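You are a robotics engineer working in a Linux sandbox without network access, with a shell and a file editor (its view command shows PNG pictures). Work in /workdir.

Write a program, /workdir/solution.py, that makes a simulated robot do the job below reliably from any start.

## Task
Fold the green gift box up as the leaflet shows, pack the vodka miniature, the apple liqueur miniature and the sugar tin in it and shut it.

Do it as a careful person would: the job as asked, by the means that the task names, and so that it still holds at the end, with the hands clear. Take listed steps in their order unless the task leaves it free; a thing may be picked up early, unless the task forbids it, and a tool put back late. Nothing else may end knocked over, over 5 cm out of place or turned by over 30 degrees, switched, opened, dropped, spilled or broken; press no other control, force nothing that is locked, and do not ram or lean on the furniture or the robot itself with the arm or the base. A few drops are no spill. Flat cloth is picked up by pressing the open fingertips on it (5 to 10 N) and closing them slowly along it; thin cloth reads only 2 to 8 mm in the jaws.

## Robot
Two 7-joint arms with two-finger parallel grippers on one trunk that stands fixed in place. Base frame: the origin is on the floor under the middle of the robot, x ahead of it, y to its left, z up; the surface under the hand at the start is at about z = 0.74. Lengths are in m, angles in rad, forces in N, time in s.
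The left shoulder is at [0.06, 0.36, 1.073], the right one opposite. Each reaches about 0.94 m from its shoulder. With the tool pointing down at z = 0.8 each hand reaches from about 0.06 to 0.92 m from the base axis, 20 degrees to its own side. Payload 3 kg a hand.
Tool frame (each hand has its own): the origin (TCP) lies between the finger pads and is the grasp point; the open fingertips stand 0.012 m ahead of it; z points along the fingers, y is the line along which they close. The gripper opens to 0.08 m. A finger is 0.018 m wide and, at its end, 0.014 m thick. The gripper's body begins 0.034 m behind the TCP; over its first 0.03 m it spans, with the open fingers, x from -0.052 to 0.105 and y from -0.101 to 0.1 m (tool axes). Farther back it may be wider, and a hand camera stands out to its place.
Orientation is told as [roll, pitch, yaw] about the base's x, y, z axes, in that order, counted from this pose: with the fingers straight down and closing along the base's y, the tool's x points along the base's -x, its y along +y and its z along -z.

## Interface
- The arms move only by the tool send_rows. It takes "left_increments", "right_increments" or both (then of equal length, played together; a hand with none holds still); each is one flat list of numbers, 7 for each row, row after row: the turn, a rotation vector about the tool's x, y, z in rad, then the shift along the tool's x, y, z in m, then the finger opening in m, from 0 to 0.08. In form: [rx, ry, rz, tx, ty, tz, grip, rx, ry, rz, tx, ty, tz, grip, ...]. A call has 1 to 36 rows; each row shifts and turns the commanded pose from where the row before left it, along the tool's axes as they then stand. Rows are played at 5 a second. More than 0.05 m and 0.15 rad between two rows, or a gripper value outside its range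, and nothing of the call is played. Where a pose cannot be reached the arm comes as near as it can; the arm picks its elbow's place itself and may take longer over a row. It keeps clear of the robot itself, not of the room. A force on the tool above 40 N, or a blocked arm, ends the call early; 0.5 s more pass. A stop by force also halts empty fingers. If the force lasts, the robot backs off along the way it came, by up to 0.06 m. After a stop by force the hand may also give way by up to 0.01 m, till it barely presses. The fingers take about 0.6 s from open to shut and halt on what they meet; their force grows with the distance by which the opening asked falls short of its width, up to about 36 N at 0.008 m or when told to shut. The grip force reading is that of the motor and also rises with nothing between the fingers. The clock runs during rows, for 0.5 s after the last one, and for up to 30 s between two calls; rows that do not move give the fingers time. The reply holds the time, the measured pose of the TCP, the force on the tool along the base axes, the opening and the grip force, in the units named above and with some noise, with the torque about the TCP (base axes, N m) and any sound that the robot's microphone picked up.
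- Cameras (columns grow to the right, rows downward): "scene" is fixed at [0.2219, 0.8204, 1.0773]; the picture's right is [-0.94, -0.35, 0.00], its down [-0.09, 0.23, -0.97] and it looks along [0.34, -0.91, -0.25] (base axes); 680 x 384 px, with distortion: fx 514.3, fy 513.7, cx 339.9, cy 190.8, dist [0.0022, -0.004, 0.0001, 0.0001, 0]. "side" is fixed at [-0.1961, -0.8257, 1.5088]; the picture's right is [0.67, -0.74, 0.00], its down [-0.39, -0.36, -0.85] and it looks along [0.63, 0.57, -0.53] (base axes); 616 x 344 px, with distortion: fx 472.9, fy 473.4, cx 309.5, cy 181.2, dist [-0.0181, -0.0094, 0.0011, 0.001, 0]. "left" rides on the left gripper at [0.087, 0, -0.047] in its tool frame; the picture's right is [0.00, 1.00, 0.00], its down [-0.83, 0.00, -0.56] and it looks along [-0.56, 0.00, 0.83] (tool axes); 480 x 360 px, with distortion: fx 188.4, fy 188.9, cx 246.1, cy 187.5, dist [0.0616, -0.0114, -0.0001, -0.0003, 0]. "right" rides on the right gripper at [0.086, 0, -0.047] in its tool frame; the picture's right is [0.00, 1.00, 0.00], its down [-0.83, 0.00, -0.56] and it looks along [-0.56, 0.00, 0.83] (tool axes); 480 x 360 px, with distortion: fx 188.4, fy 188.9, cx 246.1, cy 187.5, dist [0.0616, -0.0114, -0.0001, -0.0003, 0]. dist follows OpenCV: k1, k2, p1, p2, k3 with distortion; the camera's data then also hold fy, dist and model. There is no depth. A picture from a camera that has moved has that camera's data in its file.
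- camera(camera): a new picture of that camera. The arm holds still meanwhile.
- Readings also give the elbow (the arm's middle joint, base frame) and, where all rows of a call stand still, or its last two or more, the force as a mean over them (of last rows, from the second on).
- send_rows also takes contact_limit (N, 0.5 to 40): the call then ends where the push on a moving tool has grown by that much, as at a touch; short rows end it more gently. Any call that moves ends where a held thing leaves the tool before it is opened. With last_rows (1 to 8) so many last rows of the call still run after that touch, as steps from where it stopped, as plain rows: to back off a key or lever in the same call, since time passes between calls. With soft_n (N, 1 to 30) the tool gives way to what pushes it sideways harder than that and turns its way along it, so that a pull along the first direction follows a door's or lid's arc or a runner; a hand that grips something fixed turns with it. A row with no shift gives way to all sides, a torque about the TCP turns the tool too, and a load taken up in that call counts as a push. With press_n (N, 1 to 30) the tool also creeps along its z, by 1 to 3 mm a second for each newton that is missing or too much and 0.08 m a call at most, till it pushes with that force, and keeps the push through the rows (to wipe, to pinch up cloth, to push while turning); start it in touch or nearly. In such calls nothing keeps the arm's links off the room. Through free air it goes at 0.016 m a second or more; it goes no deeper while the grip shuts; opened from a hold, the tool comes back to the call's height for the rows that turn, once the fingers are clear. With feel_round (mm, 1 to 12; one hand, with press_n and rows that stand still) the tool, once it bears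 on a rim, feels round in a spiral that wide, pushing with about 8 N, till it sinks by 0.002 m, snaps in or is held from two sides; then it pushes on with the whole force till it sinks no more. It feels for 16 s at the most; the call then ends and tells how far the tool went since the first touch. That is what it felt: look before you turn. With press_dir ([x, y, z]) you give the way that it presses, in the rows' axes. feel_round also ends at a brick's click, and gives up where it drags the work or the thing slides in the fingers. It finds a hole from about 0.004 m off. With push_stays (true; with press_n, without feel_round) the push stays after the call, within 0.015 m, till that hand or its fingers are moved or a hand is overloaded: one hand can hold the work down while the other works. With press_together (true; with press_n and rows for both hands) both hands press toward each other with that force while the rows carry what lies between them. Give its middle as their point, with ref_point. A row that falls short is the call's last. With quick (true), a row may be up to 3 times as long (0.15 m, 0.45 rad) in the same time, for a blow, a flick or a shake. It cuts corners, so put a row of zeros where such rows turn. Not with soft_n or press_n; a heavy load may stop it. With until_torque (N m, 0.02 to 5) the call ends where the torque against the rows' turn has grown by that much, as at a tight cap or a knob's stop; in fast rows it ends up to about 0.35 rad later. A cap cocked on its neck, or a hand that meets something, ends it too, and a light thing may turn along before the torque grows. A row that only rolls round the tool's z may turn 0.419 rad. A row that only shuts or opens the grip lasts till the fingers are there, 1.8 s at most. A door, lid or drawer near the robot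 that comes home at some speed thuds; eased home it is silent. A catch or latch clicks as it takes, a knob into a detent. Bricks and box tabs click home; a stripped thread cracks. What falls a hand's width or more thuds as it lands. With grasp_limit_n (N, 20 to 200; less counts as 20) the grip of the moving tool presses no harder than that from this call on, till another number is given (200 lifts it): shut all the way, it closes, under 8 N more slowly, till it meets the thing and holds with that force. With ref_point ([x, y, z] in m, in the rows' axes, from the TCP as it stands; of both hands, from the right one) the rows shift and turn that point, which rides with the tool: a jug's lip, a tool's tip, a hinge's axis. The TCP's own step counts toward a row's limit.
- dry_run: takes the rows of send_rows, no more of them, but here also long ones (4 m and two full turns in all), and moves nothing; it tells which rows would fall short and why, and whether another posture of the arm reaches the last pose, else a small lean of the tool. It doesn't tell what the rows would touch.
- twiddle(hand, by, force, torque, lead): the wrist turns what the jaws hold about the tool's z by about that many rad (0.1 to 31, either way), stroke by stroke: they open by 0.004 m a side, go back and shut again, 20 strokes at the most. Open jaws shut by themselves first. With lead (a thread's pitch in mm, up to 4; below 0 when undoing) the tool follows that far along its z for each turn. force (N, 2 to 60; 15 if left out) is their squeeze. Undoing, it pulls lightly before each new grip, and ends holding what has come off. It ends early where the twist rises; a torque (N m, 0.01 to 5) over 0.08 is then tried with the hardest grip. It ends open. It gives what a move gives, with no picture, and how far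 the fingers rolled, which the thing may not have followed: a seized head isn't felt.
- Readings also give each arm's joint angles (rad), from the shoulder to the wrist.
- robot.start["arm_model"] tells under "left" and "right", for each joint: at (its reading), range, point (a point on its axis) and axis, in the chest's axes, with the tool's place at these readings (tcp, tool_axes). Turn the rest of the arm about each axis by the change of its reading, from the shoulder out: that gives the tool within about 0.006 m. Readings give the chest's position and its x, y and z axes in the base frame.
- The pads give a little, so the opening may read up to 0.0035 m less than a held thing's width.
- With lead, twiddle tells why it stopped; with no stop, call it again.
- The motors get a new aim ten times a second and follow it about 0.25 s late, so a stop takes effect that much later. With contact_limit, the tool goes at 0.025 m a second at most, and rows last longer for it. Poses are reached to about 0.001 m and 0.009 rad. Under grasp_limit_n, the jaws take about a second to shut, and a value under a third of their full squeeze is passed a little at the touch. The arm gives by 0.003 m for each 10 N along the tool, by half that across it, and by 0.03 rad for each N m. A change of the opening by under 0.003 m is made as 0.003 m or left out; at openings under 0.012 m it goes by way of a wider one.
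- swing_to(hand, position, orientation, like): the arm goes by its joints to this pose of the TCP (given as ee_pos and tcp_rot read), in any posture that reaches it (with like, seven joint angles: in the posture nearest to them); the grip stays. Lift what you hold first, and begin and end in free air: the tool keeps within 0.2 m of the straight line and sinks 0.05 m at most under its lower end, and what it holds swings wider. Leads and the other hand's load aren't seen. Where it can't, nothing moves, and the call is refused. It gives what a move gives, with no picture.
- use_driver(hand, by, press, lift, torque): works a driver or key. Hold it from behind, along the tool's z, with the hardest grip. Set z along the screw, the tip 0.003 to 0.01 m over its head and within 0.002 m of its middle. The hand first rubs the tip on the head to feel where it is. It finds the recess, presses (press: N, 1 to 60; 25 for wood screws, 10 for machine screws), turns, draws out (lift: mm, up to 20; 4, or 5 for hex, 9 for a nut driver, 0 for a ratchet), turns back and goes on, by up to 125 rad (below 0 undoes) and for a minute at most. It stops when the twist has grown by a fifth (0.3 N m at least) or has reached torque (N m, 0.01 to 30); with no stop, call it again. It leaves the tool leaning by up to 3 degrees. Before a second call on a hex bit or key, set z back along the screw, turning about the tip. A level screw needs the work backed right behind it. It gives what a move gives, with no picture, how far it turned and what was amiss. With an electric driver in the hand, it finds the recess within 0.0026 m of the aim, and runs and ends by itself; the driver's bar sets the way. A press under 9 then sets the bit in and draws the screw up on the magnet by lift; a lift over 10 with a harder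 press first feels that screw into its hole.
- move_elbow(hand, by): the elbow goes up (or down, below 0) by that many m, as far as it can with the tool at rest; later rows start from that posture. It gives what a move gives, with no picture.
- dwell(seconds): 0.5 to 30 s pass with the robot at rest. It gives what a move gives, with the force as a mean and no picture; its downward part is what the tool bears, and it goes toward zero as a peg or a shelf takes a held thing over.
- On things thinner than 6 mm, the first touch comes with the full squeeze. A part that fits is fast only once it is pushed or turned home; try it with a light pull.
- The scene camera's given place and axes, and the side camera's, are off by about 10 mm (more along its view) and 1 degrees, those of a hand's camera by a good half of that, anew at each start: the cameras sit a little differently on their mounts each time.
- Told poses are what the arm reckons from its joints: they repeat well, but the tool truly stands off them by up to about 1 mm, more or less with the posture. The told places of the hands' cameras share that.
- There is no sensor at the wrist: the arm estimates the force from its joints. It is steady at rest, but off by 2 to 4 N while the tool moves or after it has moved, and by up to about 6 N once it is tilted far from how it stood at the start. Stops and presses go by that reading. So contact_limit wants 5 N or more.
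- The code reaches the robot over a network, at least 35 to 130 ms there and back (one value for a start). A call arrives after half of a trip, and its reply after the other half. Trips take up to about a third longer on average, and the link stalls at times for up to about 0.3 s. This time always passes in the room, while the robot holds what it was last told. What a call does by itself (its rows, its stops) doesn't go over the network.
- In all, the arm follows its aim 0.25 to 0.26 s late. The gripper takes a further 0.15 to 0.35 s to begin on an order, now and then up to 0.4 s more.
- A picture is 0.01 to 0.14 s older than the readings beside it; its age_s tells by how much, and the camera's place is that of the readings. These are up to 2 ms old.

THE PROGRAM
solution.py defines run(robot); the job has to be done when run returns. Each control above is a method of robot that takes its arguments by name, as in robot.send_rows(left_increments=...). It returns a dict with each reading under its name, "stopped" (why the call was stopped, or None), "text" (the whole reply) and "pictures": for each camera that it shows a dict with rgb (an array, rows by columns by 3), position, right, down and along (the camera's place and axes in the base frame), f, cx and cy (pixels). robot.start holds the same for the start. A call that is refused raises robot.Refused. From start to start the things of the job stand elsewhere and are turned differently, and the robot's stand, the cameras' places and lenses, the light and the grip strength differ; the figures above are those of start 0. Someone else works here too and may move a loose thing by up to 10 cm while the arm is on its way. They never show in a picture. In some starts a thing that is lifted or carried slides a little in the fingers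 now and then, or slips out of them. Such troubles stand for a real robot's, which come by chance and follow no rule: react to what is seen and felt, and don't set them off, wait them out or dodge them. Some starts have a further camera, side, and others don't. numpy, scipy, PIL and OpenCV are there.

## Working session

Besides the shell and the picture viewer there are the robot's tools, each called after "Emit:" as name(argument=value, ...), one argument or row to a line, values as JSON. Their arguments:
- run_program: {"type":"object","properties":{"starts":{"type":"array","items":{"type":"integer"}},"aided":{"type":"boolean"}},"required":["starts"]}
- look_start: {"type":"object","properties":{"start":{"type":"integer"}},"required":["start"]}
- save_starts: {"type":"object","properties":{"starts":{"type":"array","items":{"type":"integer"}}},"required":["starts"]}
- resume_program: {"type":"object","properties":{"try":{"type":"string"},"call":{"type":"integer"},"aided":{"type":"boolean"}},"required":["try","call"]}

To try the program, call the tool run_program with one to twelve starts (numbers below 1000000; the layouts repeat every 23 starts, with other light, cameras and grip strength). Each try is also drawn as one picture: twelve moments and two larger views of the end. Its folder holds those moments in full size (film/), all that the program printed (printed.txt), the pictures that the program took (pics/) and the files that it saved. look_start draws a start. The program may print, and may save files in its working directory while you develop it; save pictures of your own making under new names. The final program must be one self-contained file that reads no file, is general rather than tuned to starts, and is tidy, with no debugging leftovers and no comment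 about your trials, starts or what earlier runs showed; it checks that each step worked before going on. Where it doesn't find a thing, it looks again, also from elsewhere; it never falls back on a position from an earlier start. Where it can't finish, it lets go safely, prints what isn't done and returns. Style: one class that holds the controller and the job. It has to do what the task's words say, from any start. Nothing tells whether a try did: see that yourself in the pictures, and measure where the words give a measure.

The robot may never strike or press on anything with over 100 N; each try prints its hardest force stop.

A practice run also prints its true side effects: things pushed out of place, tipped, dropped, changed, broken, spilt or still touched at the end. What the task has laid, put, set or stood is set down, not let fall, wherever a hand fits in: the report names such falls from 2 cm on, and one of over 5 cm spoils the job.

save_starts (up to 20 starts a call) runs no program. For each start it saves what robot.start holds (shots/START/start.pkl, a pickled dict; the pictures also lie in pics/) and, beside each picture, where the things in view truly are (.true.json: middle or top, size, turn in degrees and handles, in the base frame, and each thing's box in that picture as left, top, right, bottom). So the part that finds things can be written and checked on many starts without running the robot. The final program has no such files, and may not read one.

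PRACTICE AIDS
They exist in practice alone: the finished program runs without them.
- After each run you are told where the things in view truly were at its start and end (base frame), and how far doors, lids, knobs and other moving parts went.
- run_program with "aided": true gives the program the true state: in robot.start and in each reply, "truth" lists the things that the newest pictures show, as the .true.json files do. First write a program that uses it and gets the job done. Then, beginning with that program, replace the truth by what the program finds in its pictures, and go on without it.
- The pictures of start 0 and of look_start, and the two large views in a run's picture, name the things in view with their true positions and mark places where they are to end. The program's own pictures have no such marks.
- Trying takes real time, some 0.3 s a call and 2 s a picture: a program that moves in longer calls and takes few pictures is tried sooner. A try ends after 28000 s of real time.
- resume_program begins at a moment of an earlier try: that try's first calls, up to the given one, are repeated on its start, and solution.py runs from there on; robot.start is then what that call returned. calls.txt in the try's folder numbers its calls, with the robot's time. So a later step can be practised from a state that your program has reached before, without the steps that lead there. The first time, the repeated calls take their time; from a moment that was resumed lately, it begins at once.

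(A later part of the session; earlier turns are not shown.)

```bash
cd /workdir && cat dev/wrap.py && ls runs | tail -8 && cat runs/090_start301/log.txt | head -120
```

```text
# ---- practice wrapper (never part of the final file)
import pickle, base64, time, traceback
np.set_printoptions(precision=1, suppress=True, linewidth=200)
SHORT = {'front': 'F', 'back': 'B', 'tuck': 'tuck', 'lid': 'lid'}
for _s in HANDS: SHORT.update({f'{_s} {a}': _s[0] + b for a, b in (('front ear', 'fe'), ('back ear', 'be'), ('wall', 'o'), ('top', 't'), ('inner', 'i'), ('wing', 'w'))})
def mine(k):
    for a, b in (('front wall', 'front'), ('back wall', 'back'), ('tuck flap', 'tuck'), ('outer wall', 'wall'), ('wall top', 'top'), ('inner wall', 'inner'), ('lid wing', 'wing')): k = k.replace(a, b)
    return k
def log(*a):
    with open('log.txt', 'a') as f: print(*a, file=f)
class Dev(GiftBox):
    def __init__(s, robot):
        s.n = 0; s.truth = {}; s.tag = ''; s.fails = 0
        super().__init__(robot); s.take(robot.start)
    def take(s, rep):
        t = rep.get('truth')
        if t:
            if isinstance(t, dict): t = t.get('things', t)
            for x in t: s.truth[x['name'].replace('green gift box ', '')] = dict(x, at=s.n)
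    def call(s, control, **a):
        s.n += 1; r = super().call(control, **a)
        if control == 'camera':
            s.take(r)
            with open('views.pkl', 'ab') as f: pickle.dump(dict(n=s.n, camera=a['camera'], state={k: v for k, v in s.state.items() if k not in ('pictures', 'text', 'truth', 'arm_model')}, truth=dict(s.truth), tag=s.tag, shape=dict(s.shape), loose=list(s.loose), changed=getattr(s, 'changed', None), by=s.where()), f)
        else:
            B = s.box if 'x' in s.shape else np.eye(4)
            log(f'#{s.n} {s.where()}', *[f"{h[0]} {(inverse(B) @ s.measured(h))[:3, 3].round(1 if 'seat' in s.where() else 0)} w={s.width(h):.1f} F={np.round(B[:3, :3].T @ s.state[h + '_ft_force']).astype(int)}" for h in HANDS], r.get('stopped') or '', *re.findall('heard.*', r.get('text', '')), *[l + str(np.round([s.state[h + '_joint angles'] for h in HANDS], 2).tolist()) for l in r.get('text', '').split('\n') if 'short' in l or 'reach' in l])
        return r
    def play(s, *a, **k):
        super().play(*a, **k)
        if s.truth and s.where().endswith('tuck_in') and s.aim['right'][2, 3] < TABLE + 120:
            s.call('camera', camera='scene'); t = s.true_shape(); log(f'#{s.n} TUCK', (inverse(s.box) @ on_table(t['x'], t['y'], t['yaw']))[:2, 3], {k: t[k] for k in ('lid', 'tuck', 'front') if k in t})
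    def where(s):
        return '/'.join([f.name for f in traceback.extract_stack() if f.name in GiftBox.__dict__ and f.name not in ('run', 'attempt', 'call', 'send', 'play', 'move', 'views')][-3:])
    def true_shape(s):
        b = s.truth['green gift box']; c = np.array(b['centre']); yaw = b['yaw']; num = []
        for k, off in (('tuck flap', 90), ('lid', 90), ('back wall', 90), ('left inner wall', 180), ('right inner wall', 0), ('left wall top', 180), ('right wall top', 0), ('left outer wall', 180), ('right outer wall', 0), ('front wall', -90)):
            if k in s.truth and 'pivot' in s.truth[k] and s.truth[k]['at'] == b['at']:
                v = np.array(s.truth[k]['pivot']) - c; d = wrap(np.degrees(np.arctan2(v[1], v[0])) - off - yaw)
                if abs(d) < 1 and np.linalg.norm(v[:2]) > 0.1: num.append(d)
        return dict({mine(k): v['now'] for k, v in s.truth.items() if 'now' in v and v['at'] >= s.n - 2}, x=c[0] * 1e3, y=c[1] * 1e3, yaw=yaw + (np.mean(num) if num else 0))
    def look(s, *changed, views=None):
        s.changed = changed; views = views or s.views(); s.changed = None; keep = {}
        real = globals()['track']
        def spy(*a): keep['r'] = real(*a); return keep['r']
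        globals()['track'] = spy; t0 = time.process_time()
        try: return super().look(*changed, views=views)
        except Trouble:
            if not TRUST: raise
            return 0
        finally:
            globals()['track'] = real; r = keep['r']; e = r.shape
            if s.truth:
                t = s.true_shape()
                log(f"#{s.n} LOOK {s.where()} {r.share:.2f} {time.process_time() - t0:.1f}s d={np.array([wrap(e[k] - t[k]) for k in PLACE])}", *[f"{SHORT[k]}={t[k]:.1f}{e.get(k, 0) - t[k]:+.1f}" for k in SHORT if k in t and (k in changed or abs(e.get(k, 0) - t[k]) > 2.5)])
                if TRUST: s.shape.update(t)
            else: log(f"#{s.n} LOOK {s.where()} {r.share:.2f} {np.array([e[k] for k in PLACE])}", *[f"{SHORT[k]}={e.get(k, 0):.1f}" for k in s.loose])
    def spot(s, name, views, z=0.0):
        ok = super().spot(name, views, z); t = s.truth.get(name)
        log(f'#{s.n} SPOT {name[:5]}', ok and (s.gifts[name][:2, 3], round(yaw_of(s.gifts[name]))), t and (np.array(t['centre']) * 1e3, t['yaw'], t['tilt'])); return ok
    def in_hand(s, hand, held):
        r = super().in_hand(hand, held); t = s.truth.get(s.holding[hand])
        log(f'#{s.n} HELD', held[:3, 3], r[:3, 3], np.degrees(twist(held, r)), t and (moved(inverse(s.measured(hand)), np.array(t['centre']) * 1e3), t['tilt'])); return r
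    def back_off(s):
        print(f'  (call {s.n})'); s.fails += 1
        if s.fails > FAILS: s.call('camera', camera='scene'); s.views(); raise StopIteration
        super().back_off()
def run(robot):
    c = Dev(robot); first = 0
    if RESUME:
        st = pickle.loads(base64.b64decode(RESUME)); first = st.pop('_done') + 1; c.__dict__.update(st); c.fails = 0
    try:
        for i, (what, step) in list(enumerate(c.agenda()))[first:]:
            c.tag = what; log('==', i, what)
            if not c.attempt(what, step): print('GAVE UP', what); break
            pickle.dump(dict({k: v for k, v in c.__dict__.items() if k not in ('robot', 'state')}, _done=i), open(f'after_{i}.pkl', 'wb'))
            if i == UNTIL: break
    except StopIteration: pass
    print(f'ended at step {i}, call {c.n}, t={c.state["clock"]}')
087_start238
087_start239
088_start107
089_start107
090_start299
090_start301
090_start310
090_start316
== 0 find the things
#1 survey/overview/fly l [ 554.  138. 1070.] w=80.0 F=[ 1  1 -1] r [ 591. -360. 1038.] w=80.0 F=[0 0 0] 
#2 overview/fly/swing l [ 420.  230. 1120.] w=80.0 F=[2 2 0] r [ 591. -359. 1038.] w=80.0 F=[0 2 0] 
#3 survey/overview/fly l [ 420.  230. 1120.] w=80.0 F=[1 2 0] r [ 590. -359. 1070.] w=80.0 F=[ 0  2 -2] 
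#4 overview/fly/swing l [ 420.  230. 1120.] w=80.0 F=[-1  0  3] r [ 420. -230. 1120.] w=80.0 F=[ 0 -2 -1] 
#7 overview/fly/swing l [ 470.  190. 1080.] w=80.0 F=[ 1 -1 -2] r [ 420. -230. 1120.] w=80.0 F=[0 0 0] 
#8 overview/fly/swing l [ 470.  190. 1080.] w=80.0 F=[ 1  2 -1] r [ 470. -190. 1080.] w=80.0 F=[-2  3  0] 
#11 survey l [442. 160. 890.] w=80.0 F=[0 2 1] r [ 442. -140.  890.] w=80.0 F=[-1  1 -1] 
#14 survey l [513. 200. 870.] w=80.0 F=[1 1 0] r [ 512. -180.  871.] w=80.0 F=[-2  1 -1] 
#17 survey l [512. 121. 811.] w=80.0 F=[-2 -1  0] r [ 512. -100.  811.] w=80.0 F=[-3  1  0] 
#19 SPOT vodka (array([ 373.3, -278.1]), 17) (array([ 373., -278.,  750.]), 15.0, 0)
#19 SPOT apple (array([ 632.8, -281. ]), -86) (array([ 631., -281.,  750.]), -87.0, 0)
#19 SPOT sugar (array([729.4, 200.2]), 0) (array([729., 198., 749.]), 7.0, 0)
== 1 lay the blank out
#20 lay_out/drag_to l [-90.  24.  22.] w=0.0 F=[ 0 -2  1] r [90. 69. 22.] w=0.0 F=[ 1 -2 -1] 
#21 lay_out/drag_to l [-91.  24.  16.] w=0.0 F=[-2 -3  6] r [90. 69. 17.] w=0.0 F=[2 0 9] 
#22 lay_out/drag_to l [-69.   3.  16.] w=0.0 F=[-6 -1  7] r [89. 99. 17.] w=0.0 F=[-1 -5  8] 
#23 lay_out/drag_to l [-75.  16. 104.] w=0.0 F=[-1  1  2] r [ 97.  88. 104.] w=0.0 F=[-2 -2 -3] 
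#25 LOOK lay_out/drag_to/look 0.92 0.1s d=[-0.5 -0.4  0.3]
#26 lay_out/drag_to l [-92.  36.  22.] w=0.0 F=[-1  0  1] r [92. 56. 22.] w=0.0 F=[ 0 -1  0] 
#27 lay_out/drag_to l [-92.  36.  16.] w=0.0 F=[-3 -2 10] r [92. 56. 17.] w=0.0 F=[ 2 -2 10] 
#28 lay_out/drag_to l [-91.  34.  16.] w=0.0 F=[-1  4 12] r [92. 60. 16.] w=0.0 F=[ 1 -6 10] 
#29 lay_out/drag_to l [-91.  34. 103.] w=0.0 F=[ 1 -1  1] r [ 93.  59. 104.] w=0.0 F=[-1 -1 -2] 
#31 LOOK lay_out/drag_to/look 0.89 0.1s d=[-0.7  0.   0.5]
== 2 raise the front wall
#32 raise_front/watch/come_in l [-291.   37.  170.] w=0.0 F=[-1  1 -1] r [ 93.  56. 104.] w=0.0 F=[-1  0 -1] 
#33 watch/come_in/swing l [-290.  -10.  170.] w=0.0 F=[-2  0  0] r [ 92.  55. 104.] w=0.0 F=[-1  0 -1] 
#34 raise_front/watch/come_in l [-225.  -10.  170.] w=79.6 F=[1 0 0] r [ 93.  55. 104.] w=0.0 F=[-1  0 -1] 
#35 raise_front/watch/come_in l [-225.  -10.  170.] w=79.6 F=[0 1 0] r [290.  56. 171.] w=0.0 F=[-3 -1  0] 
#36 watch/come_in/swing l [-225.  -10.  170.] w=79.6 F=[1 1 0] r [290. -10. 170.] w=0.0 F=[-2  0 -1] 
#37 raise_front/watch/come_in l [-225.  -10.  170.] w=79.6 F=[1 1 1] r [225. -10. 170.] w=79.6 F=[ 0 -2 -1] 
#39 LOOK raise_front/watch/look 0.79 0.6s d=[-0.4  0.9  0.5]
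#40 raise_front/pry_front/hover l [-131.   87.   83.] w=79.6 F=[-1  0  0] r [  -0. -167.   68.] w=43.6 F=[-1 -1 -1] 
#42 LOOK pry_front/hover/look 0.71 0.1s d=[-0.2 -0.4  0.3]
#43 raise_front/pry_front l [-130.   87.   21.] w=79.6 F=[ 1  0 -1] r [ -71. -167.   17.] w=43.6 F=[-1 -1  0] 
#44 raise_front/pry_front l [-130.   84.   14.] w=79.8 F=[-3 -2 12] r [ -70. -167.   17.] w=43.6 F=[-1 -1  0] 
#45 raise_front/pry_front l [-130.   84.   14.] w=78.8 F=[-3  1 11] r [ -70. -158.   13.] w=42.6 F=[ 1 -7  0] 
#46 raise_front/pry_front l [-130.   86.   14.] w=78.8 F=[-2  6  9] r [ -70. -127.   66.] w=42.0 F=[ 4 -8  2] 
#47 raise_front/pry_front/wait l [-130.   86.   14.] w=79.0 F=[-2  6  9] r [ -70. -127.   66.] w=42.2 F=[ 3 -7  3] 
#48 raise_front/pry_front l [-130.   85.   14.] w=79.2 F=[-2  4 10] r [ -70. -175.   68.] w=43.6 F=[-1  0  0] 
#49 raise_front/pry_front/stand_back l [-225.  -10.  170.] w=79.6 F=[0 0 0] r [225. -10. 170.] w=43.6 F=[-1  0 -2] 
#51 LOOK raise_front/look 0.80 0.5s d=[-0.6  0.3  0.4]
#52 raise_front/crease/overbend_front l [-42. 193.  23.] w=79.6 F=[-1  1  1] r [  40. -166.   28.] w=43.6 F=[-1  0  0] 
#53 raise_front/crease/overbend_front l [-42. 194.  17.] w=80.0 F=[-3 -4 13] r [  40. -167.   28.] w=43.6 F=[-1  0 -1] 
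#54 raise_front/crease/overbend_front l [-43. 196.  18.] w=79.0 F=[-2  3 10] r [ 40. -54.  42.] w=41.0 F=[  7 -14  17] 
#55 crease/overbend_front/wait l [-43. 196.  18.] w=79.0 F=[-2  2 11] r [ 40. -52.  39.] w=42.2 F=[ 3 -8  9] 
#56 raise_front/crease/overbend_front l [-43. 196.  18.] w=79.0 F=[-2  2 11] r [  40. -118.   59.] w=43.6 F=[-2  0  0] 
#57 crease/overbend_front/stand_back l [-225.  -10.  171.] w=79.6 F=[0 1 0] r [225.  -9. 169.] w=43.6 F=[-1 -1 -2] 
#59 LOOK raise_front/crease/look 0.84 1.3s d=[-0.9  0.7  0.4] F=88.7+0.8 lfe=-15.3+0.6 rfe=-15.3-0.5
== 3 raise the back wall
#60 raise_back/watch/come_in l [-291.  -10.  170.] w=79.6 F=[-1 -2  1] r [224. -12. 169.] w=43.6 F=[-1 -1 -2] 
#61 watch/come_in/swing l [-290.  -10.  170.] w=79.6 F=[-1 -2  1] r [224. -12. 169.] w=43.6 F=[-1 -1 -2] 
#62 raise_back/watch/come_in l [-225.  -10.  170.] w=79.6 F=[-1  1  1] r [224. -12. 169.] w=43.6 F=[-1 -2 -2] 
#63 raise_back/watch/come_in l [-225.  -10.  170.] w=79.6 F=[0 1 2] r [290. -10. 170.] w=43.6 F=[-2 -2  0] 
#64 watch/come_in/swing l [-225.  -10.  170.] w=79.6 F=[0 1 2] r [290. -10. 170.] w=43.6 F=[-1  0 -2] 
#65 raise_back/watch/come_in l [-225.  -10.  170.] w=79.6 F=[-1  1  2] r [225. -10. 170.] w=79.6 F=[-3  1 -1] 
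#67 LOOK raise_back/watch/look 0.81 0.5s d=[-0.7  1.   0.4]
#68 raise_back/fold_back/hold_front l [-225.  -10.  170.] w=79.6 F=[-2  2  0] r [225. -62. 160.] w=79.6 F=[-2  0  1] 
#69 fold_back/hold_front/hover l [-224.  -10.  170.] w=79.6 F=[-2  1  0] r [ 25. -61. 125.] w=39.6 F=[ 0 -1 -1] 
#71 LOOK hold_front/hover/look 0.82 0.1s d=[-0.3  1.   0.4]
#72 raise_back/fold_back/hold_front l [-224.  -11.  170.] w=79.6 F=[-1  0 -1] r [ 25. -62.  51.] w=39.6 F=[-1 -1 -1] 
#73 fold_back/hold_front/pinch l [-224.  -11.  170.] w=79.6 F=[-1  0 -1] r [ 25. -62.  51.] w=2.8 F=[ 0  0 -1] 
#75 LOOK raise_back/fold_back/look 0.82 0.1s d=[0.1 1.1 0.5]
#76 fold_back/take_wing/come_in l [-290.   -9.  170.] w=79.6 F=[1 1 2] r [ 25. -63.  51.] w=2.8 F=[ 0 -1 -1] 
#77 take_wing/come_in/swing l [-290.   21.  170.] w=79.6 F=[ 0 -1 -1] r [ 25. -62.  51.] w=2.8 F=[0 0 0] 
#78 take_wing/come_in/swing l [-290.   50.  170.] w=79.6 F=[1 0 1] r [ 25. -62.  51.] w=2.8 F=[0 0 0] 
#79 take_wing/come_in/swing l [-290.   80.  170.] w=79.6 F=[ 2 -1  0] r [ 25. -63.  51.] w=2.8 F=[-1 -1  0] 
#80 fold_back/take_wing/come_in l [-166.  189.  161.] w=79.6 F=[ 0 -1  1] r [ 25. -63.  51.] w=2.8 F=[-1  0  0] 
#81 raise_back/fold_back/take_wing l [-127.  190.   39.] w=79.6 F=[1 1 0] r [ 25. -63.  51.] w=2.8 F=[-2 -1 -1] 
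#82 raise_back/fold_back/take_wing l [-127.  190.   39.] w=79.6 F=[ 0  0 -1] r [ 25. -62. 151.] w=2.8 F=[-2 -2 -1] 
#83 raise_back/fold_back/take_wing l [-105.  190.   51.] w=80.0 F=[1 0 0] r [ 25. -62. 151.] w=2.8 F=[ 0 -2 -2] 
#84 raise_back/fold_back/take_wing l [-105.  190.   51.] w=80.0 F=[0 0 0] r [ 25. -62.  51.] w=2.8 F=[ 0 -1  0] 
#85 raise_back/fold_back/take_wing l [-121.  165.  116.] w=79.8 F=[1 0 0] r [ 25. -62.  51.] w=2.8 F=[ 0 -1 -1] 
#86 fold_back/take_wing/pinch l [-121.  164.  116.] w=2.8 F=[ 0 -2  2] r [ 25. -62.  51.] w=2.8 F=[-1 -1 -2] 
#87 raise_back/fold_back l [-122.   41.  134.] w=2.8 F=[-1  3  2] r [ 26. -63.  51.] w=2.8 F=[ 2 -4  0] 
#88 raise_back/fold_back/wait l [-122.   41.  134.] w=2.8 F=[-1  3  2] r [ 26. -63.  51.] w=2.8 F=[ 2 -4 -1] 
#89 raise_back/fold_back l [-122.  140.  110.] w=2.8 F=[0 0 0] r [ 25. -62.  51.] w=2.8 F=[-1 -2 -1] 
#90 raise_back/fold_back/let_go l [-121.  141.  110.] w=49.6 F=[ 0 -1  1] r [ 25. -62.  51.] w=2.8 F=[-1 -2 -1] 
#91 raise_back/fold_back l [-181.  134.  123.] w=49.6 F=[ 1 -2  3] r [ 25. -62.  51.] w=2.8 F=[-1 -2 -1] 
#92 fold_back/leave_front/let_go l [-181.  134.  123.] w=49.6 F=[ 1 -1  3] r [ 25. -62.  51.] w=29.8 F=[-1 -1  0] 
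#93 raise_back/fold_back/leave_front l [-181.  134.  123.] w=49.6 F=[0 0 1] r [225. -10. 170.] w=80.0 F=[-2 -1 -1] 
#94 fold_back/watch/come_in l [-290.   80.  169.] w=49.6 F=[ 0 -2  0] r [225. -10. 169.] w=80.0 F=[-2 -1 -1] 
#95 watch/come_in/swing l [-290.   51.  170.] w=49.6 F=[1 0 0] r [225. -10. 169.] w=80.0 F=[-3  0 -1] 
#96 watch/come_in/swing l [-291.   20.  170.] w=49.6 F=[ 1 -2  1] r [225. -10. 169.] w=80.0 F=[-2  0 -1] 
#97 watch/come_in/swing l [-290.  -10.  170.] w=49.6 F=[0 0 1] r [225. -10. 169.] w=80.0 F=[-1  0 -1] 
#98 fold_back/watch/come_in l [-225.  -10.  170.] w=79.6 F=[1 0 0] r [225. -10. 169.] w=80.0 F=[-1  0 -1] 
#99 fold_back/watch/come_in l [-225.  -10.  170.] w=79.6 F=[0 0 1] r [290. -10. 169.] w=80.0 F=[-1  0 -2] 
#100 watch/come_in/swing l [-225.  -10.  170.] w=79.6 F=[0 0 1] r [290. -10. 170.] w=80.0 F=[-1  0 -2] 
#101 fold_back/watch/come_in l [-225.  -10.  170.] w=79.6 F=[-1  2  1] r [225. -10. 170.] w=80.0 F=[-1  0 -2] 
#103 LOOK fold_back/watch/look 0.80 0.6s d=[-0.4  0.2  0.3]
== 4 fold the left ears in
#104 raise_back/watch/come_in l [-290.   -9.  170.] w=79.6 F=[0 0 1] r [224. -10. 170.] w=80.0 F=[-1  0 -2] 
#105 watch/come_in/swing l [-290.  -10.  170.] w=79.6 F=[-1 -1  1] r [224. -10. 170.] w=80.0 F=[-1  0 -2] 
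#106 raise_back/watch/come_in l [-225.  -10.  170.] w=79.6 F=[-2 -1  0] r [224. -10. 170.] w=80.0 F=[-1  0 -1] 
#107 raise_back/watch/come_in l [-225.  -10.  170.] w=79.6 F=[-2 -1  0] r [290. -11. 170.] w=80.0 F=[-2 -1  0] 
#108 watch/come_in/swing l [-225.  -10.  170.] w=79.6 F=[-2 -1  0] r [290. -10. 170.] w=80.0 F=[-2 -1  0] 
#109 raise_back/watch/come_in l [-225.  -10.  170.] w=79.6 F=[0 0 0] r [225.  -9. 170.] w=80.0 F=[-2  1 -1] 
#111 LOOK raise_back/watch/look 0.77 1.3s d=[-0.5  0.4  0.3] lfe=-15.3-0.2 lbe=0.1-2.2
#112 fold_ears/hold_front l [-224.  -10.  170.] w=79.6 F=[-2  0  0] r [225. -61. 160.] w=80.0 F=[-2 -1 -2] 
#113 fold_ears/hold_front/hover l [-224.  -10.  170.] w=79.6 F=[-1 -1  0] r [ 76. -61. 125.] w=39.8 F=[ 0 -1 -1] 
#115 LOOK hold_front/hover/look 0.73 0.1s d=[-0.5  0.8  0.4]
#116 fold_ears/hold_front l [-224.  -10.  170.] w=79.6 F=[ 0 -1  0] r [ 77. -61.  51.] w=39.8 F=[ 1 -2 -1] 
#117 fold_ears/hold_front/pinch l [-224.  -10.  170.] w=79.6 F=[ 0 -1  0] r [ 76. -61.  51.] w=2.8 F=[ 1 -2 -1] 
#119 LOOK fold_ears/look 0.77 0.1s d=[-0.2  0.7  0.3]
#120 fold_ears/crease/overbend_front_ear l [-99. -97.  50.] w=0.0 F=[1 0 2] r [ 76. -62.  52.] w=2.8 F=[ 1 -1 -1] 
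#121 fold_ears/crease/overbend_front_ear l [-83. -26.  49.] w=0.0 F=[-2  0  1] r [ 76. -62.  52.] w=2.8 F=[ 1 -2 -1] 
#122 crease/overbend_front_ear/wait l [-83. -25.  49.] w=0.0 F=[-1  0  1] r [ 76. -62.  52.] w=2.8 F=[ 1 -2 -1] 
#123 fold_ears/crease/overbend_front_ear l [-226.  -10.  170.] w=0.0 F=[-1  1  0] r [ 76. -62.  52.] w=2.8 F=[-1 -1 -1] 
#125 LOOK fold_ears/crease/look 0.80 0.5s d=[-0.5  0.9  0.4] lfe=85.8+1.0
#126 fold_ears/crease/overbend_back_ear l [-162.  109.   30.] w=0.0 F=[-3  1  1] r [ 77. -62.  51.] w=2.8 F=[ 2 -2 -2] 
#127 fold_ears/crease/overbend_back_ear l [-69.  50.  47.] w=0.0 F=[-2  2  1] r [ 77. -62.  52.] w=2.8 F=[-2 -1  0] 
#128 crease/overbend_back_ear/wait l [-69.  50.  47.] w=0.0 F=[-2  1  1] r [ 76. -62.  52.] w=2.8 F=[-3  0 -1] 
#129 fold_ears/crease/overbend_back_ear l [-225.  -10.  170.] w=0.0 F=[-1  1  1] r [ 76. -62.  52.] w=2.8 F=[-1 -2 -1] 
#131 LOOK fold_ears/crease/look 0.82 0.8s d=[-0.6  0.9  0.4] B=41.3+2.3
#132 fold_ears/leave_front/let_go l [-225.   -9.  170.] w=0.0 F=[-1  1  1] r [ 77. -62.  52.] w=29.8 F=[-1 -2 -1] 
#133 fold_ears/leave_front l [-225.   -9.  170.] w=0.0 F=[0 0 0] r [225. -10. 170.] w=80.0 F=[-2 -2 -1] 
== 5 fold the right ears in
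#134 raise_back/watch/come_in l [-290.   -9.  170.] w=0.0 F=[ 1 -1 -1] r [225. -10. 170.] w=80.0 F=[-2 -3 -2] 
#135 watch/come_in/swing l [-290.  -10.  170.] w=0.0 F=[-1 -1  0] r [225. -10. 170.] w=80.0 F=[-2 -3 -2] 
#136 raise_back/watch/come_in l [-226.  -10.  170.] w=80.0 F=[0 1 1] r [225. -10. 170.] w=80.0 F=[-2 -3 -2] 
```

```bash
cd /workdir && cat dev/tr.py && for r in 301 310 299 316; do echo == $r; python3 dev/tr.py 090_start$r 70 330 back lid 'left wing' front 2>&1 | awk 'NR%2==0' | head -40; done
```

```text
import sys, pickle, glob
f=open(glob.glob(f'/workdir/runs/{sys.argv[1]}/views.pkl')[0],'rb'); lo=int(sys.argv[2]) if len(sys.argv)>2 else 0; hi=int(sys.argv[3]) if len(sys.argv)>3 else 1e9
keys=sys.argv[4].split(',') if len(sys.argv)>4 else ('lid','tuck flap','back wall','front wall','left lid wing','right lid wing')
last=None
while True:
    try: v=pickle.load(f)
    except EOFError: break
    t=v['truth']; b=t.get('green gift box')
    if not b or not lo<=v['n']<=hi: continue
    cur=(b['centre'][:2],b['yaw'],{k:t[k].get('now',t[k]['centre']) for k in keys if k in t})
    if cur!=last: print(v['n'],v['by'],*cur)
    last=cur
== 301
102 fold_back/watch/look [0.476, -0.002] -86.0 {}
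233 close_side/roll_left_side/look [0.481, -0.002] -83.0 {}
== 310
139 fold_ears/look [0.399, 0.198] -93.0 {}
146 fold_ears/crease/look [0.398, 0.198] -92.0 {}
159 fold_ears/start_side/look [0.398, 0.199] -93.0 {}
179 close_side/roll_right_side/look [0.399, 0.198] -93.0 {}
192 roll_right_side/hold_back/look [0.397, 0.197] -92.0 {}
229 close_side/roll_left_side/look [0.398, 0.196] -92.0 {}
== 299
79 lay_out/drag_to/look [0.517, 0.114] -93.0 {}
107 raise_front/crease/look [0.522, 0.115] -95.0 {}
151 fold_back/watch/look [0.522, 0.114] -94.0 {}
173 fold_ears/crease/look [0.522, 0.115] -94.0 {}
235 close_side/roll_right_side/look [0.524, 0.115] -94.0 {}
282 close_side/roll_left_side/look [0.53, 0.112] -91.0 {}
291 roll_left_side/start_side/look [0.529, 0.112] -91.0 {}
== 316
74 raise_back/fold_back/look [0.416, 0.12] -90.0 {}
124 fold_ears/crease/look [0.416, 0.12] -90.0 {}
148 fold_ears/look [0.416, 0.12] -91.0 {}
160 fold_ears/crease/look [0.415, 0.12] -90.0 {}
233 close_side/roll_left_side/look [0.419, 0.12] -88.0 {}
```

```bash
cd /workdir && for r in 301 310 299 316; do echo == $r; grep LOOK runs/090_start$r/log.txt | awk -F'#' '{split($2,a," "); if (a[1]>100) print}' | cut -c1-170; done; grep -n "def track" -A48 dev/vis.py
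```

```text
== 301
#103 LOOK fold_back/watch/look 0.80 0.6s d=[-0.4  0.2  0.3]
#111 LOOK raise_back/watch/look 0.77 1.3s d=[-0.5  0.4  0.3] lfe=-15.3-0.2 lbe=0.1-2.2
#115 LOOK hold_front/hover/look 0.73 0.1s d=[-0.5  0.8  0.4]
#119 LOOK fold_ears/look 0.77 0.1s d=[-0.2  0.7  0.3]
#125 LOOK fold_ears/crease/look 0.80 0.5s d=[-0.5  0.9  0.4] lfe=85.8+1.0
#131 LOOK fold_ears/crease/look 0.82 0.8s d=[-0.6  0.9  0.4] B=41.3+2.3
#141 LOOK raise_back/watch/look 0.78 1.5s d=[-0.6  0.7  0.4] rfe=-15.3-0.5 rbe=0.0-1.6
#145 LOOK hold_front/hover/look 0.81 0.1s d=[-0.7  1.   0.4]
#149 LOOK fold_ears/look 0.74 0.1s d=[-0.4  0.9  0.3]
#155 LOOK fold_ears/crease/look 0.73 0.5s d=[-0.4  0.8  0.3] B=41.3+2.6 lbe=85.2-2.7 rfe=85.3-0.2
#161 LOOK fold_ears/crease/look 0.72 0.8s d=[-0.3  1.   0.4] B=41.4+2.5
#169 LOOK fold_ears/start_side/look 0.74 0.9s d=[-0.3  1.1  0.3] B=41.0+2.5 ro=27.1-0.7 rt=6.6+3.9 ri=3.2-3.2
#179 LOOK raise_back/watch/look 0.79 1.9s d=[-0.   1.   0.5] ro=27.1-1.1 rt=6.6+3.2 ri=3.2-1.8
#183 LOOK hold_front/hover/look 0.82 0.1s d=[-0.3  1.1  0.4] rt=6.6+4.4
#187 LOOK close_side/roll_right_side/look 0.82 0.1s d=[-0.2  1.3  0.4] rt=6.6+4.4
#197 LOOK roll_right_side/hold_back/look 0.73 0.5s d=[ 0.1 -0.   0.1] B=86.6+2.4 rt=6.6+3.1
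#226 LOOK roll_left_side/watch/look 0.80 1.7s d=[0.4 1.  0.5] lbe=77.9+2.1 lt=0.0+1.7 li=-0.0+1.9
#230 LOOK hold_front/hover/look 0.90 0.1s d=[0.9 1.9 0.3] lid=3.8-3.8
#234 LOOK close_side/roll_left_side/look 0.88 0.1s d=[0.  1.2 0.4] lid=3.9-3.9 li=-0.0+3.1
#242 LOOK roll_left_side/start_side/look 0.89 0.9s d=[-0.4  1.8  0.6] B=86.7+2.6 lt=4.2-0.0
== 310
#102 LOOK raise_back/watch/look 0.82 1.3s d=[-0.6  0.2 -0. ] lfe=-12.7-0.5 lbe=1.2-1.1
#106 LOOK hold_front/hover/look 0.74 0.1s d=[-0.7 -0.2 -0.1]
#110 LOOK fold_ears/look 0.85 0.1s d=[-0.2 -0.   0.1]
#116 LOOK fold_ears/crease/look 0.89 0.4s d=[-0.1 -0.5  0. ] lfe=85.3+0.8
#122 LOOK fold_ears/crease/look 0.86 0.8s d=[-0.2 -0.1  0.1] B=41.0+1.7
#132 LOOK raise_back/watch/look 0.79 1.4s d=[-0.2 -0.1  0. ] rfe=-12.7-0.1 rbe=0.0-1.8
#136 LOOK hold_front/hover/look 0.79 0.1s d=[ 0.1 -0.3 -0. ]
#140 LOOK fold_ears/look 0.73 0.1s d=[-0.5  0.2 -0. ]
#146 LOOK fold_ears/crease/look 0.81 0.5s d=[ 0.1  0.4 -0. ] rfe=85.9+1.4
#152 LOOK fold_ears/crease/look 0.84 0.8s d=[-0.   0.1  0. ] B=42.5+1.8
#160 LOOK fold_ears/start_side/look 0.81 0.9s d=[ 0.1  0.1 -0.1] ro=26.5-0.3 rt=6.3+2.6
#172 LOOK raise_back/watch/look 0.82 1.9s d=[ 0.2  0.3 -0.1] ro=26.5-0.6 rt=6.2+3.0 ri=2.4-2.1
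#176 LOOK hold_front/hover/look 0.80 0.1s d=[ 0.3  0.3 -0. ] rt=6.2+4.0
#180 LOOK close_side/roll_right_side/look 0.84 0.1s d=[0.5 0.  0. ] rt=6.2+4.1
#190 LOOK roll_right_side/hold_back/look 0.75 0.5s d=[ 0.5 -0.4 -0.1] B=83.0+1.3 rt=6.2+3.4
#193 LOOK roll_right_side/hold_back/look 0.64 0.5s d=[ 2.9 -1.6 -0.9] B=90.0+2.6 lfe=84.9+3.3 rt=6.2+3.0 ri=2.4-2.5
#222 LOOK roll_left_side/watch/look 0.81 1.7s d=[0.8 1.1 0.1] lbe=79.7+3.3 lo=0.3-1.9 lt=0.0+1.5 li=-0.0+2.1
#226 LOOK hold_front/hover/look 0.82 0.1s d=[ 0.5  0.4 -0. ] lid=2.6-2.6
#230 LOOK close_side/roll_left_side/look 0.84 0.1s d=[0.3 0.6 0.1] lid=2.7-2.7
#238 LOOK roll_left_side/start_side/look 0.86 0.8s d=[-0.   0.4 -0.2] lt=6.3+2.5
== 299
#108 LOOK raise_front/crease/look 0.80 1.4s d=[ 0.3 -0.4  0. ] F=88.1+0.3 lfe=-12.8-0.1 rfe=-12.8-0.0
#116 LOOK raise_back/watch/look 0.81 0.5s d=[ 0.4 -0.2  0. ]
#120 LOOK hold_front/hover/look 0.81 0.1s d=[ 0.4 -0.2  0. ]
#124 LOOK raise_back/fold_back/look 0.81 0.1s d=[0.8 0.1 0. ]
#152 LOOK fold_back/watch/look 0.84 0.5s d=[0.4 0.3 0. ]
#160 LOOK raise_back/watch/look 0.82 1.4s d=[0.1 0.2 0. ] lfe=-12.8-0.3 lbe=0.1-0.9
#164 LOOK hold_front/hover/look 0.74 0.1s d=[0.4 0.2 0.1]
#168 LOOK fold_ears/look 0.83 0.1s d=[0.1 0.1 0.1]
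#174 LOOK fold_ears/crease/look 0.85 0.5s d=[ 0.8 -0.6  0.2] lfe=85.2-0.2
#180 LOOK fold_ears/crease/look 0.86 0.8s d=[ 0.9 -0.4  0.1] B=41.8+1.0
#190 LOOK raise_back/watch/look 0.80 1.3s d=[ 0.8 -0.4  0.1] rfe=-12.8-0.1 rbe=0.0-0.8
#194 LOOK hold_front/hover/look 0.83 0.1s d=[ 0.9 -0.6  0. ]
#198 LOOK fold_ears/look 0.76 0.1s d=[ 1.  -0.5 -0.1]
#204 LOOK fold_ears/crease/look 0.82 0.4s d=[ 0.7  0.1 -0.1] rfe=85.6+0.7
#210 LOOK fold_ears/crease/look 0.85 0.9s d=[ 0.6  0.2 -0.1] B=42.8+0.8
#218 LOOK fold_ears/start_side/look 0.82 0.8s d=[ 0.8 -0.1  0. ] ro=27.4-0.0 rt=6.1+3.7 ri=3.8-3.8
#228 LOOK raise_back/watch/look 0.83 1.7s d=[ 0.8  0.1 -0. ] ro=27.4-0.3 rt=6.1+3.9 ri=3.8-3.6
#232 LOOK hold_front/hover/look 0.83 0.1s d=[0.6 0.3 0. ] rt=6.1+4.0 ri=3.8-3.5
#236 LOOK close_side/roll_right_side/look 0.81 0.1s d=[0.3 0.2 0. ] rt=6.1+4.0 ri=3.8-3.5
#246 LOOK roll_right_side/hold_back/look 0.76 0.5s d=[ 1.  -0.2 -0.2] B=88.0+0.8 ri=3.8-3.6
#275 LOOK roll_left_side/watch/look 0.80 1.8s d=[0.3 0.5 0.1] lbe=77.4+1.5 lo=0.2-1.6 lt=-0.0+1.2 li=-0.0+2.0
#279 LOOK hold_front/hover/look 0.81 0.1s d=[0.7 1.3 0.2]
#283 LOOK close_side/roll_left_side/look 0.88 0.1s d=[0.8 1.2 0. ] li=-0.0+3.0
#291 LOOK roll_left_side/start_side/look 0.85 0.9s d=[1.3 1.5 0.2] lt=5.4-0.2
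== 316
#103 LOOK fold_back/watch/look 0.75 0.6s d=[-0.5 -0.1 -0. ]
#111 LOOK raise_back/watch/look 0.73 1.4s d=[-0.5 -0.1 -0. ] lfe=-14.0-0.3 lbe=0.2-1.3
#115 LOOK hold_front/hover/look 0.68 0.1s d=[-0.5 -0.4 -0. ]
#119 LOOK fold_ears/look 0.73 0.1s d=[-0.1 -0.3 -0. ]
#125 LOOK fold_ears/crease/look 0.77 0.5s d=[-0.6 -0.3 -0. ] lfe=84.7+0.2
#131 LOOK fold_ears/crease/look 0.79 0.9s d=[-0.1 -0.5 -0. ] B=41.6+1.5
#141 LOOK raise_back/watch/look 0.75 1.4s d=[-0.1 -0.4 -0.1] rfe=-14.0-0.0 rbe=0.0-1.3
#145 LOOK hold_front/hover/look 0.73 0.1s d=[-0.4 -0.  -0. ]
#149 LOOK fold_ears/look 0.71 0.1s d=[-0.9 -0.5 -0.1]
#155 LOOK fold_ears/crease/look 0.78 0.4s d=[-0.2 -0.5 -0.1] rfe=85.9-0.6
#161 LOOK fold_ears/crease/look 0.83 0.9s d=[-0.1 -0.3 -0.1] B=42.4+1.2 lfe=84.6-2.5
#169 LOOK fold_ears/start_side/look 0.79 0.9s d=[-0.3 -0.6  0. ] lfe=84.6-2.6 ro=27.1-0.9 rt=6.2+5.5 ri=4.4-4.4
#179 LOOK raise_back/watch/look 0.78 1.7s d=[ 0.4 -0.9  0. ] ro=27.1-0.3 rt=6.2+5.1 ri=4.4-5.1
#183 LOOK hold_front/hover/look 0.79 0.1s d=[ 0.2 -0.8 -0. ] rt=6.2+5.9 ri=4.4-3.7
#187 LOOK close_side/roll_right_side/look 0.72 0.1s d=[ 0.3 -0.6 -0.1] rt=6.2+5.9 ri=4.4-3.7
#197 LOOK roll_right_side/hold_back/look 0.69 0.4s d=[-0.3 -0.9 -0.1] B=87.5+1.0 ri=4.3-4.2
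#226 LOOK roll_left_side/watch/look 0.84 1.8s d=[-0.1 -0.3 -0.1] lbe=78.8+1.1 lo=0.3-1.9 lt=0.0+1.9 li=-0.0+0.7
#230 LOOK hold_front/hover/look 0.83 0.1s d=[0.3 0.5 0.3]
#234 LOOK close_side/roll_left_side/look 0.82 0.1s d=[-0.4  0.5 -0. ]
#242 LOOK roll_left_side/start_side/look 0.76 0.8s d=[0.1 0.4 0.2] lt=6.3+1.2
407:def track(views, shape, loose, changed):
408-    """Follows the box and its loose creases to where the views show them. The changed creases may stand at any angle."""
409-    def best(fits):
410-        return max(fits, key=lambda other: other.merit)
411-
412-    def follow(guess):
413-        result = fit(views, guess, doubt)
414-        for _ in range(2):
415-            before = result
416-            for name in changed:
417-                rival = best(fit(views, {**result.shape, name: angle}, {name: 10}, (6, 3, 2)) for angle in range(-6, 110, 12))
418-                if rival.merit > result.merit + 7:
419-                    angles = {k: rival.shape[k] for k in changed}
420-                    result = best(fit(views, {**start, **angles}, doubt, (5, 3, 2, 2)) for start in (guess, rival.shape))
421-            if result is before:
422-                break
423-        return result
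424-
425-    doubt = dict(x=10, y=10, yaw=3, **{name: 8 if name in changed else 2 for name in loose})
426-    near = follow(shape)
427-    return near if near.share > 0.6 else best([near, follow(search_box(views, shape, shape['yaw'] + np.array([-25, 0, 25])))])
428-
429-
430-# ---------------------------------------------------------------------- seeing the table and the gifts
431-
432-def find_table(views, shape):
433-    """The table's frame: the origin at its near right corner, x away from the robot, y along its front edge."""
434-    eyes, lights = [eye_of(view, shape) for view in views], []
435-    for view, eye in zip(views, eyes):
436-        points, clear = ground(view, eye)
437-        clear &= points[..., 0] > STAND[0, 0] + 40
438-        lights.append(np.where(clear.repeat(4, 0).repeat(4, 1) & ~is_green(view), np.log(view['rgb'].mean(-1) + 10), np.float32('nan')))
439-
440-    def best_edge(frame, offsets, span):
441-        points = moved(frame, np.stack(np.broadcast_arrays(offsets[:, None], span, 0), -1))
442-        rises = 0
443-        for view, eye, light in zip(views, eyes, lights):
444-            pixels = project(view, eye, points)
445-            values = np.where(in_frame(view, pixels), sample(light, pixels), np.nan)
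446-            rises = rises + np.nansum(np.clip(values[3:] - values[:-3], -0.6, 0.6), axis=1)
447-        return rises.max(), frame @ shift(x=(offsets[3:] + offsets[:-3])[rises.argmax()] / 2)
448-
449-    fronts = [best_edge(on_table(0, 0, yaw), np.arange(130, 560, 4), np.arange(-600, 700, 10)) for yaw in steps(-30, 30, 0.5)]
450-    front = max(fronts, key=lambda pair: pair[0])[1]
451-    return best_edge(front @ pose((0, 0, 0), rz(90)), np.arange(-800, 100, 4), np.arange(-300, 0, 5))[1] @ pose((0, 0, 0), rz(-90))
452-
453-
454-def on_top(table, points):
455-    x, y, _ = np.moveaxis(moved(inverse(table), points), -1, 0)
```

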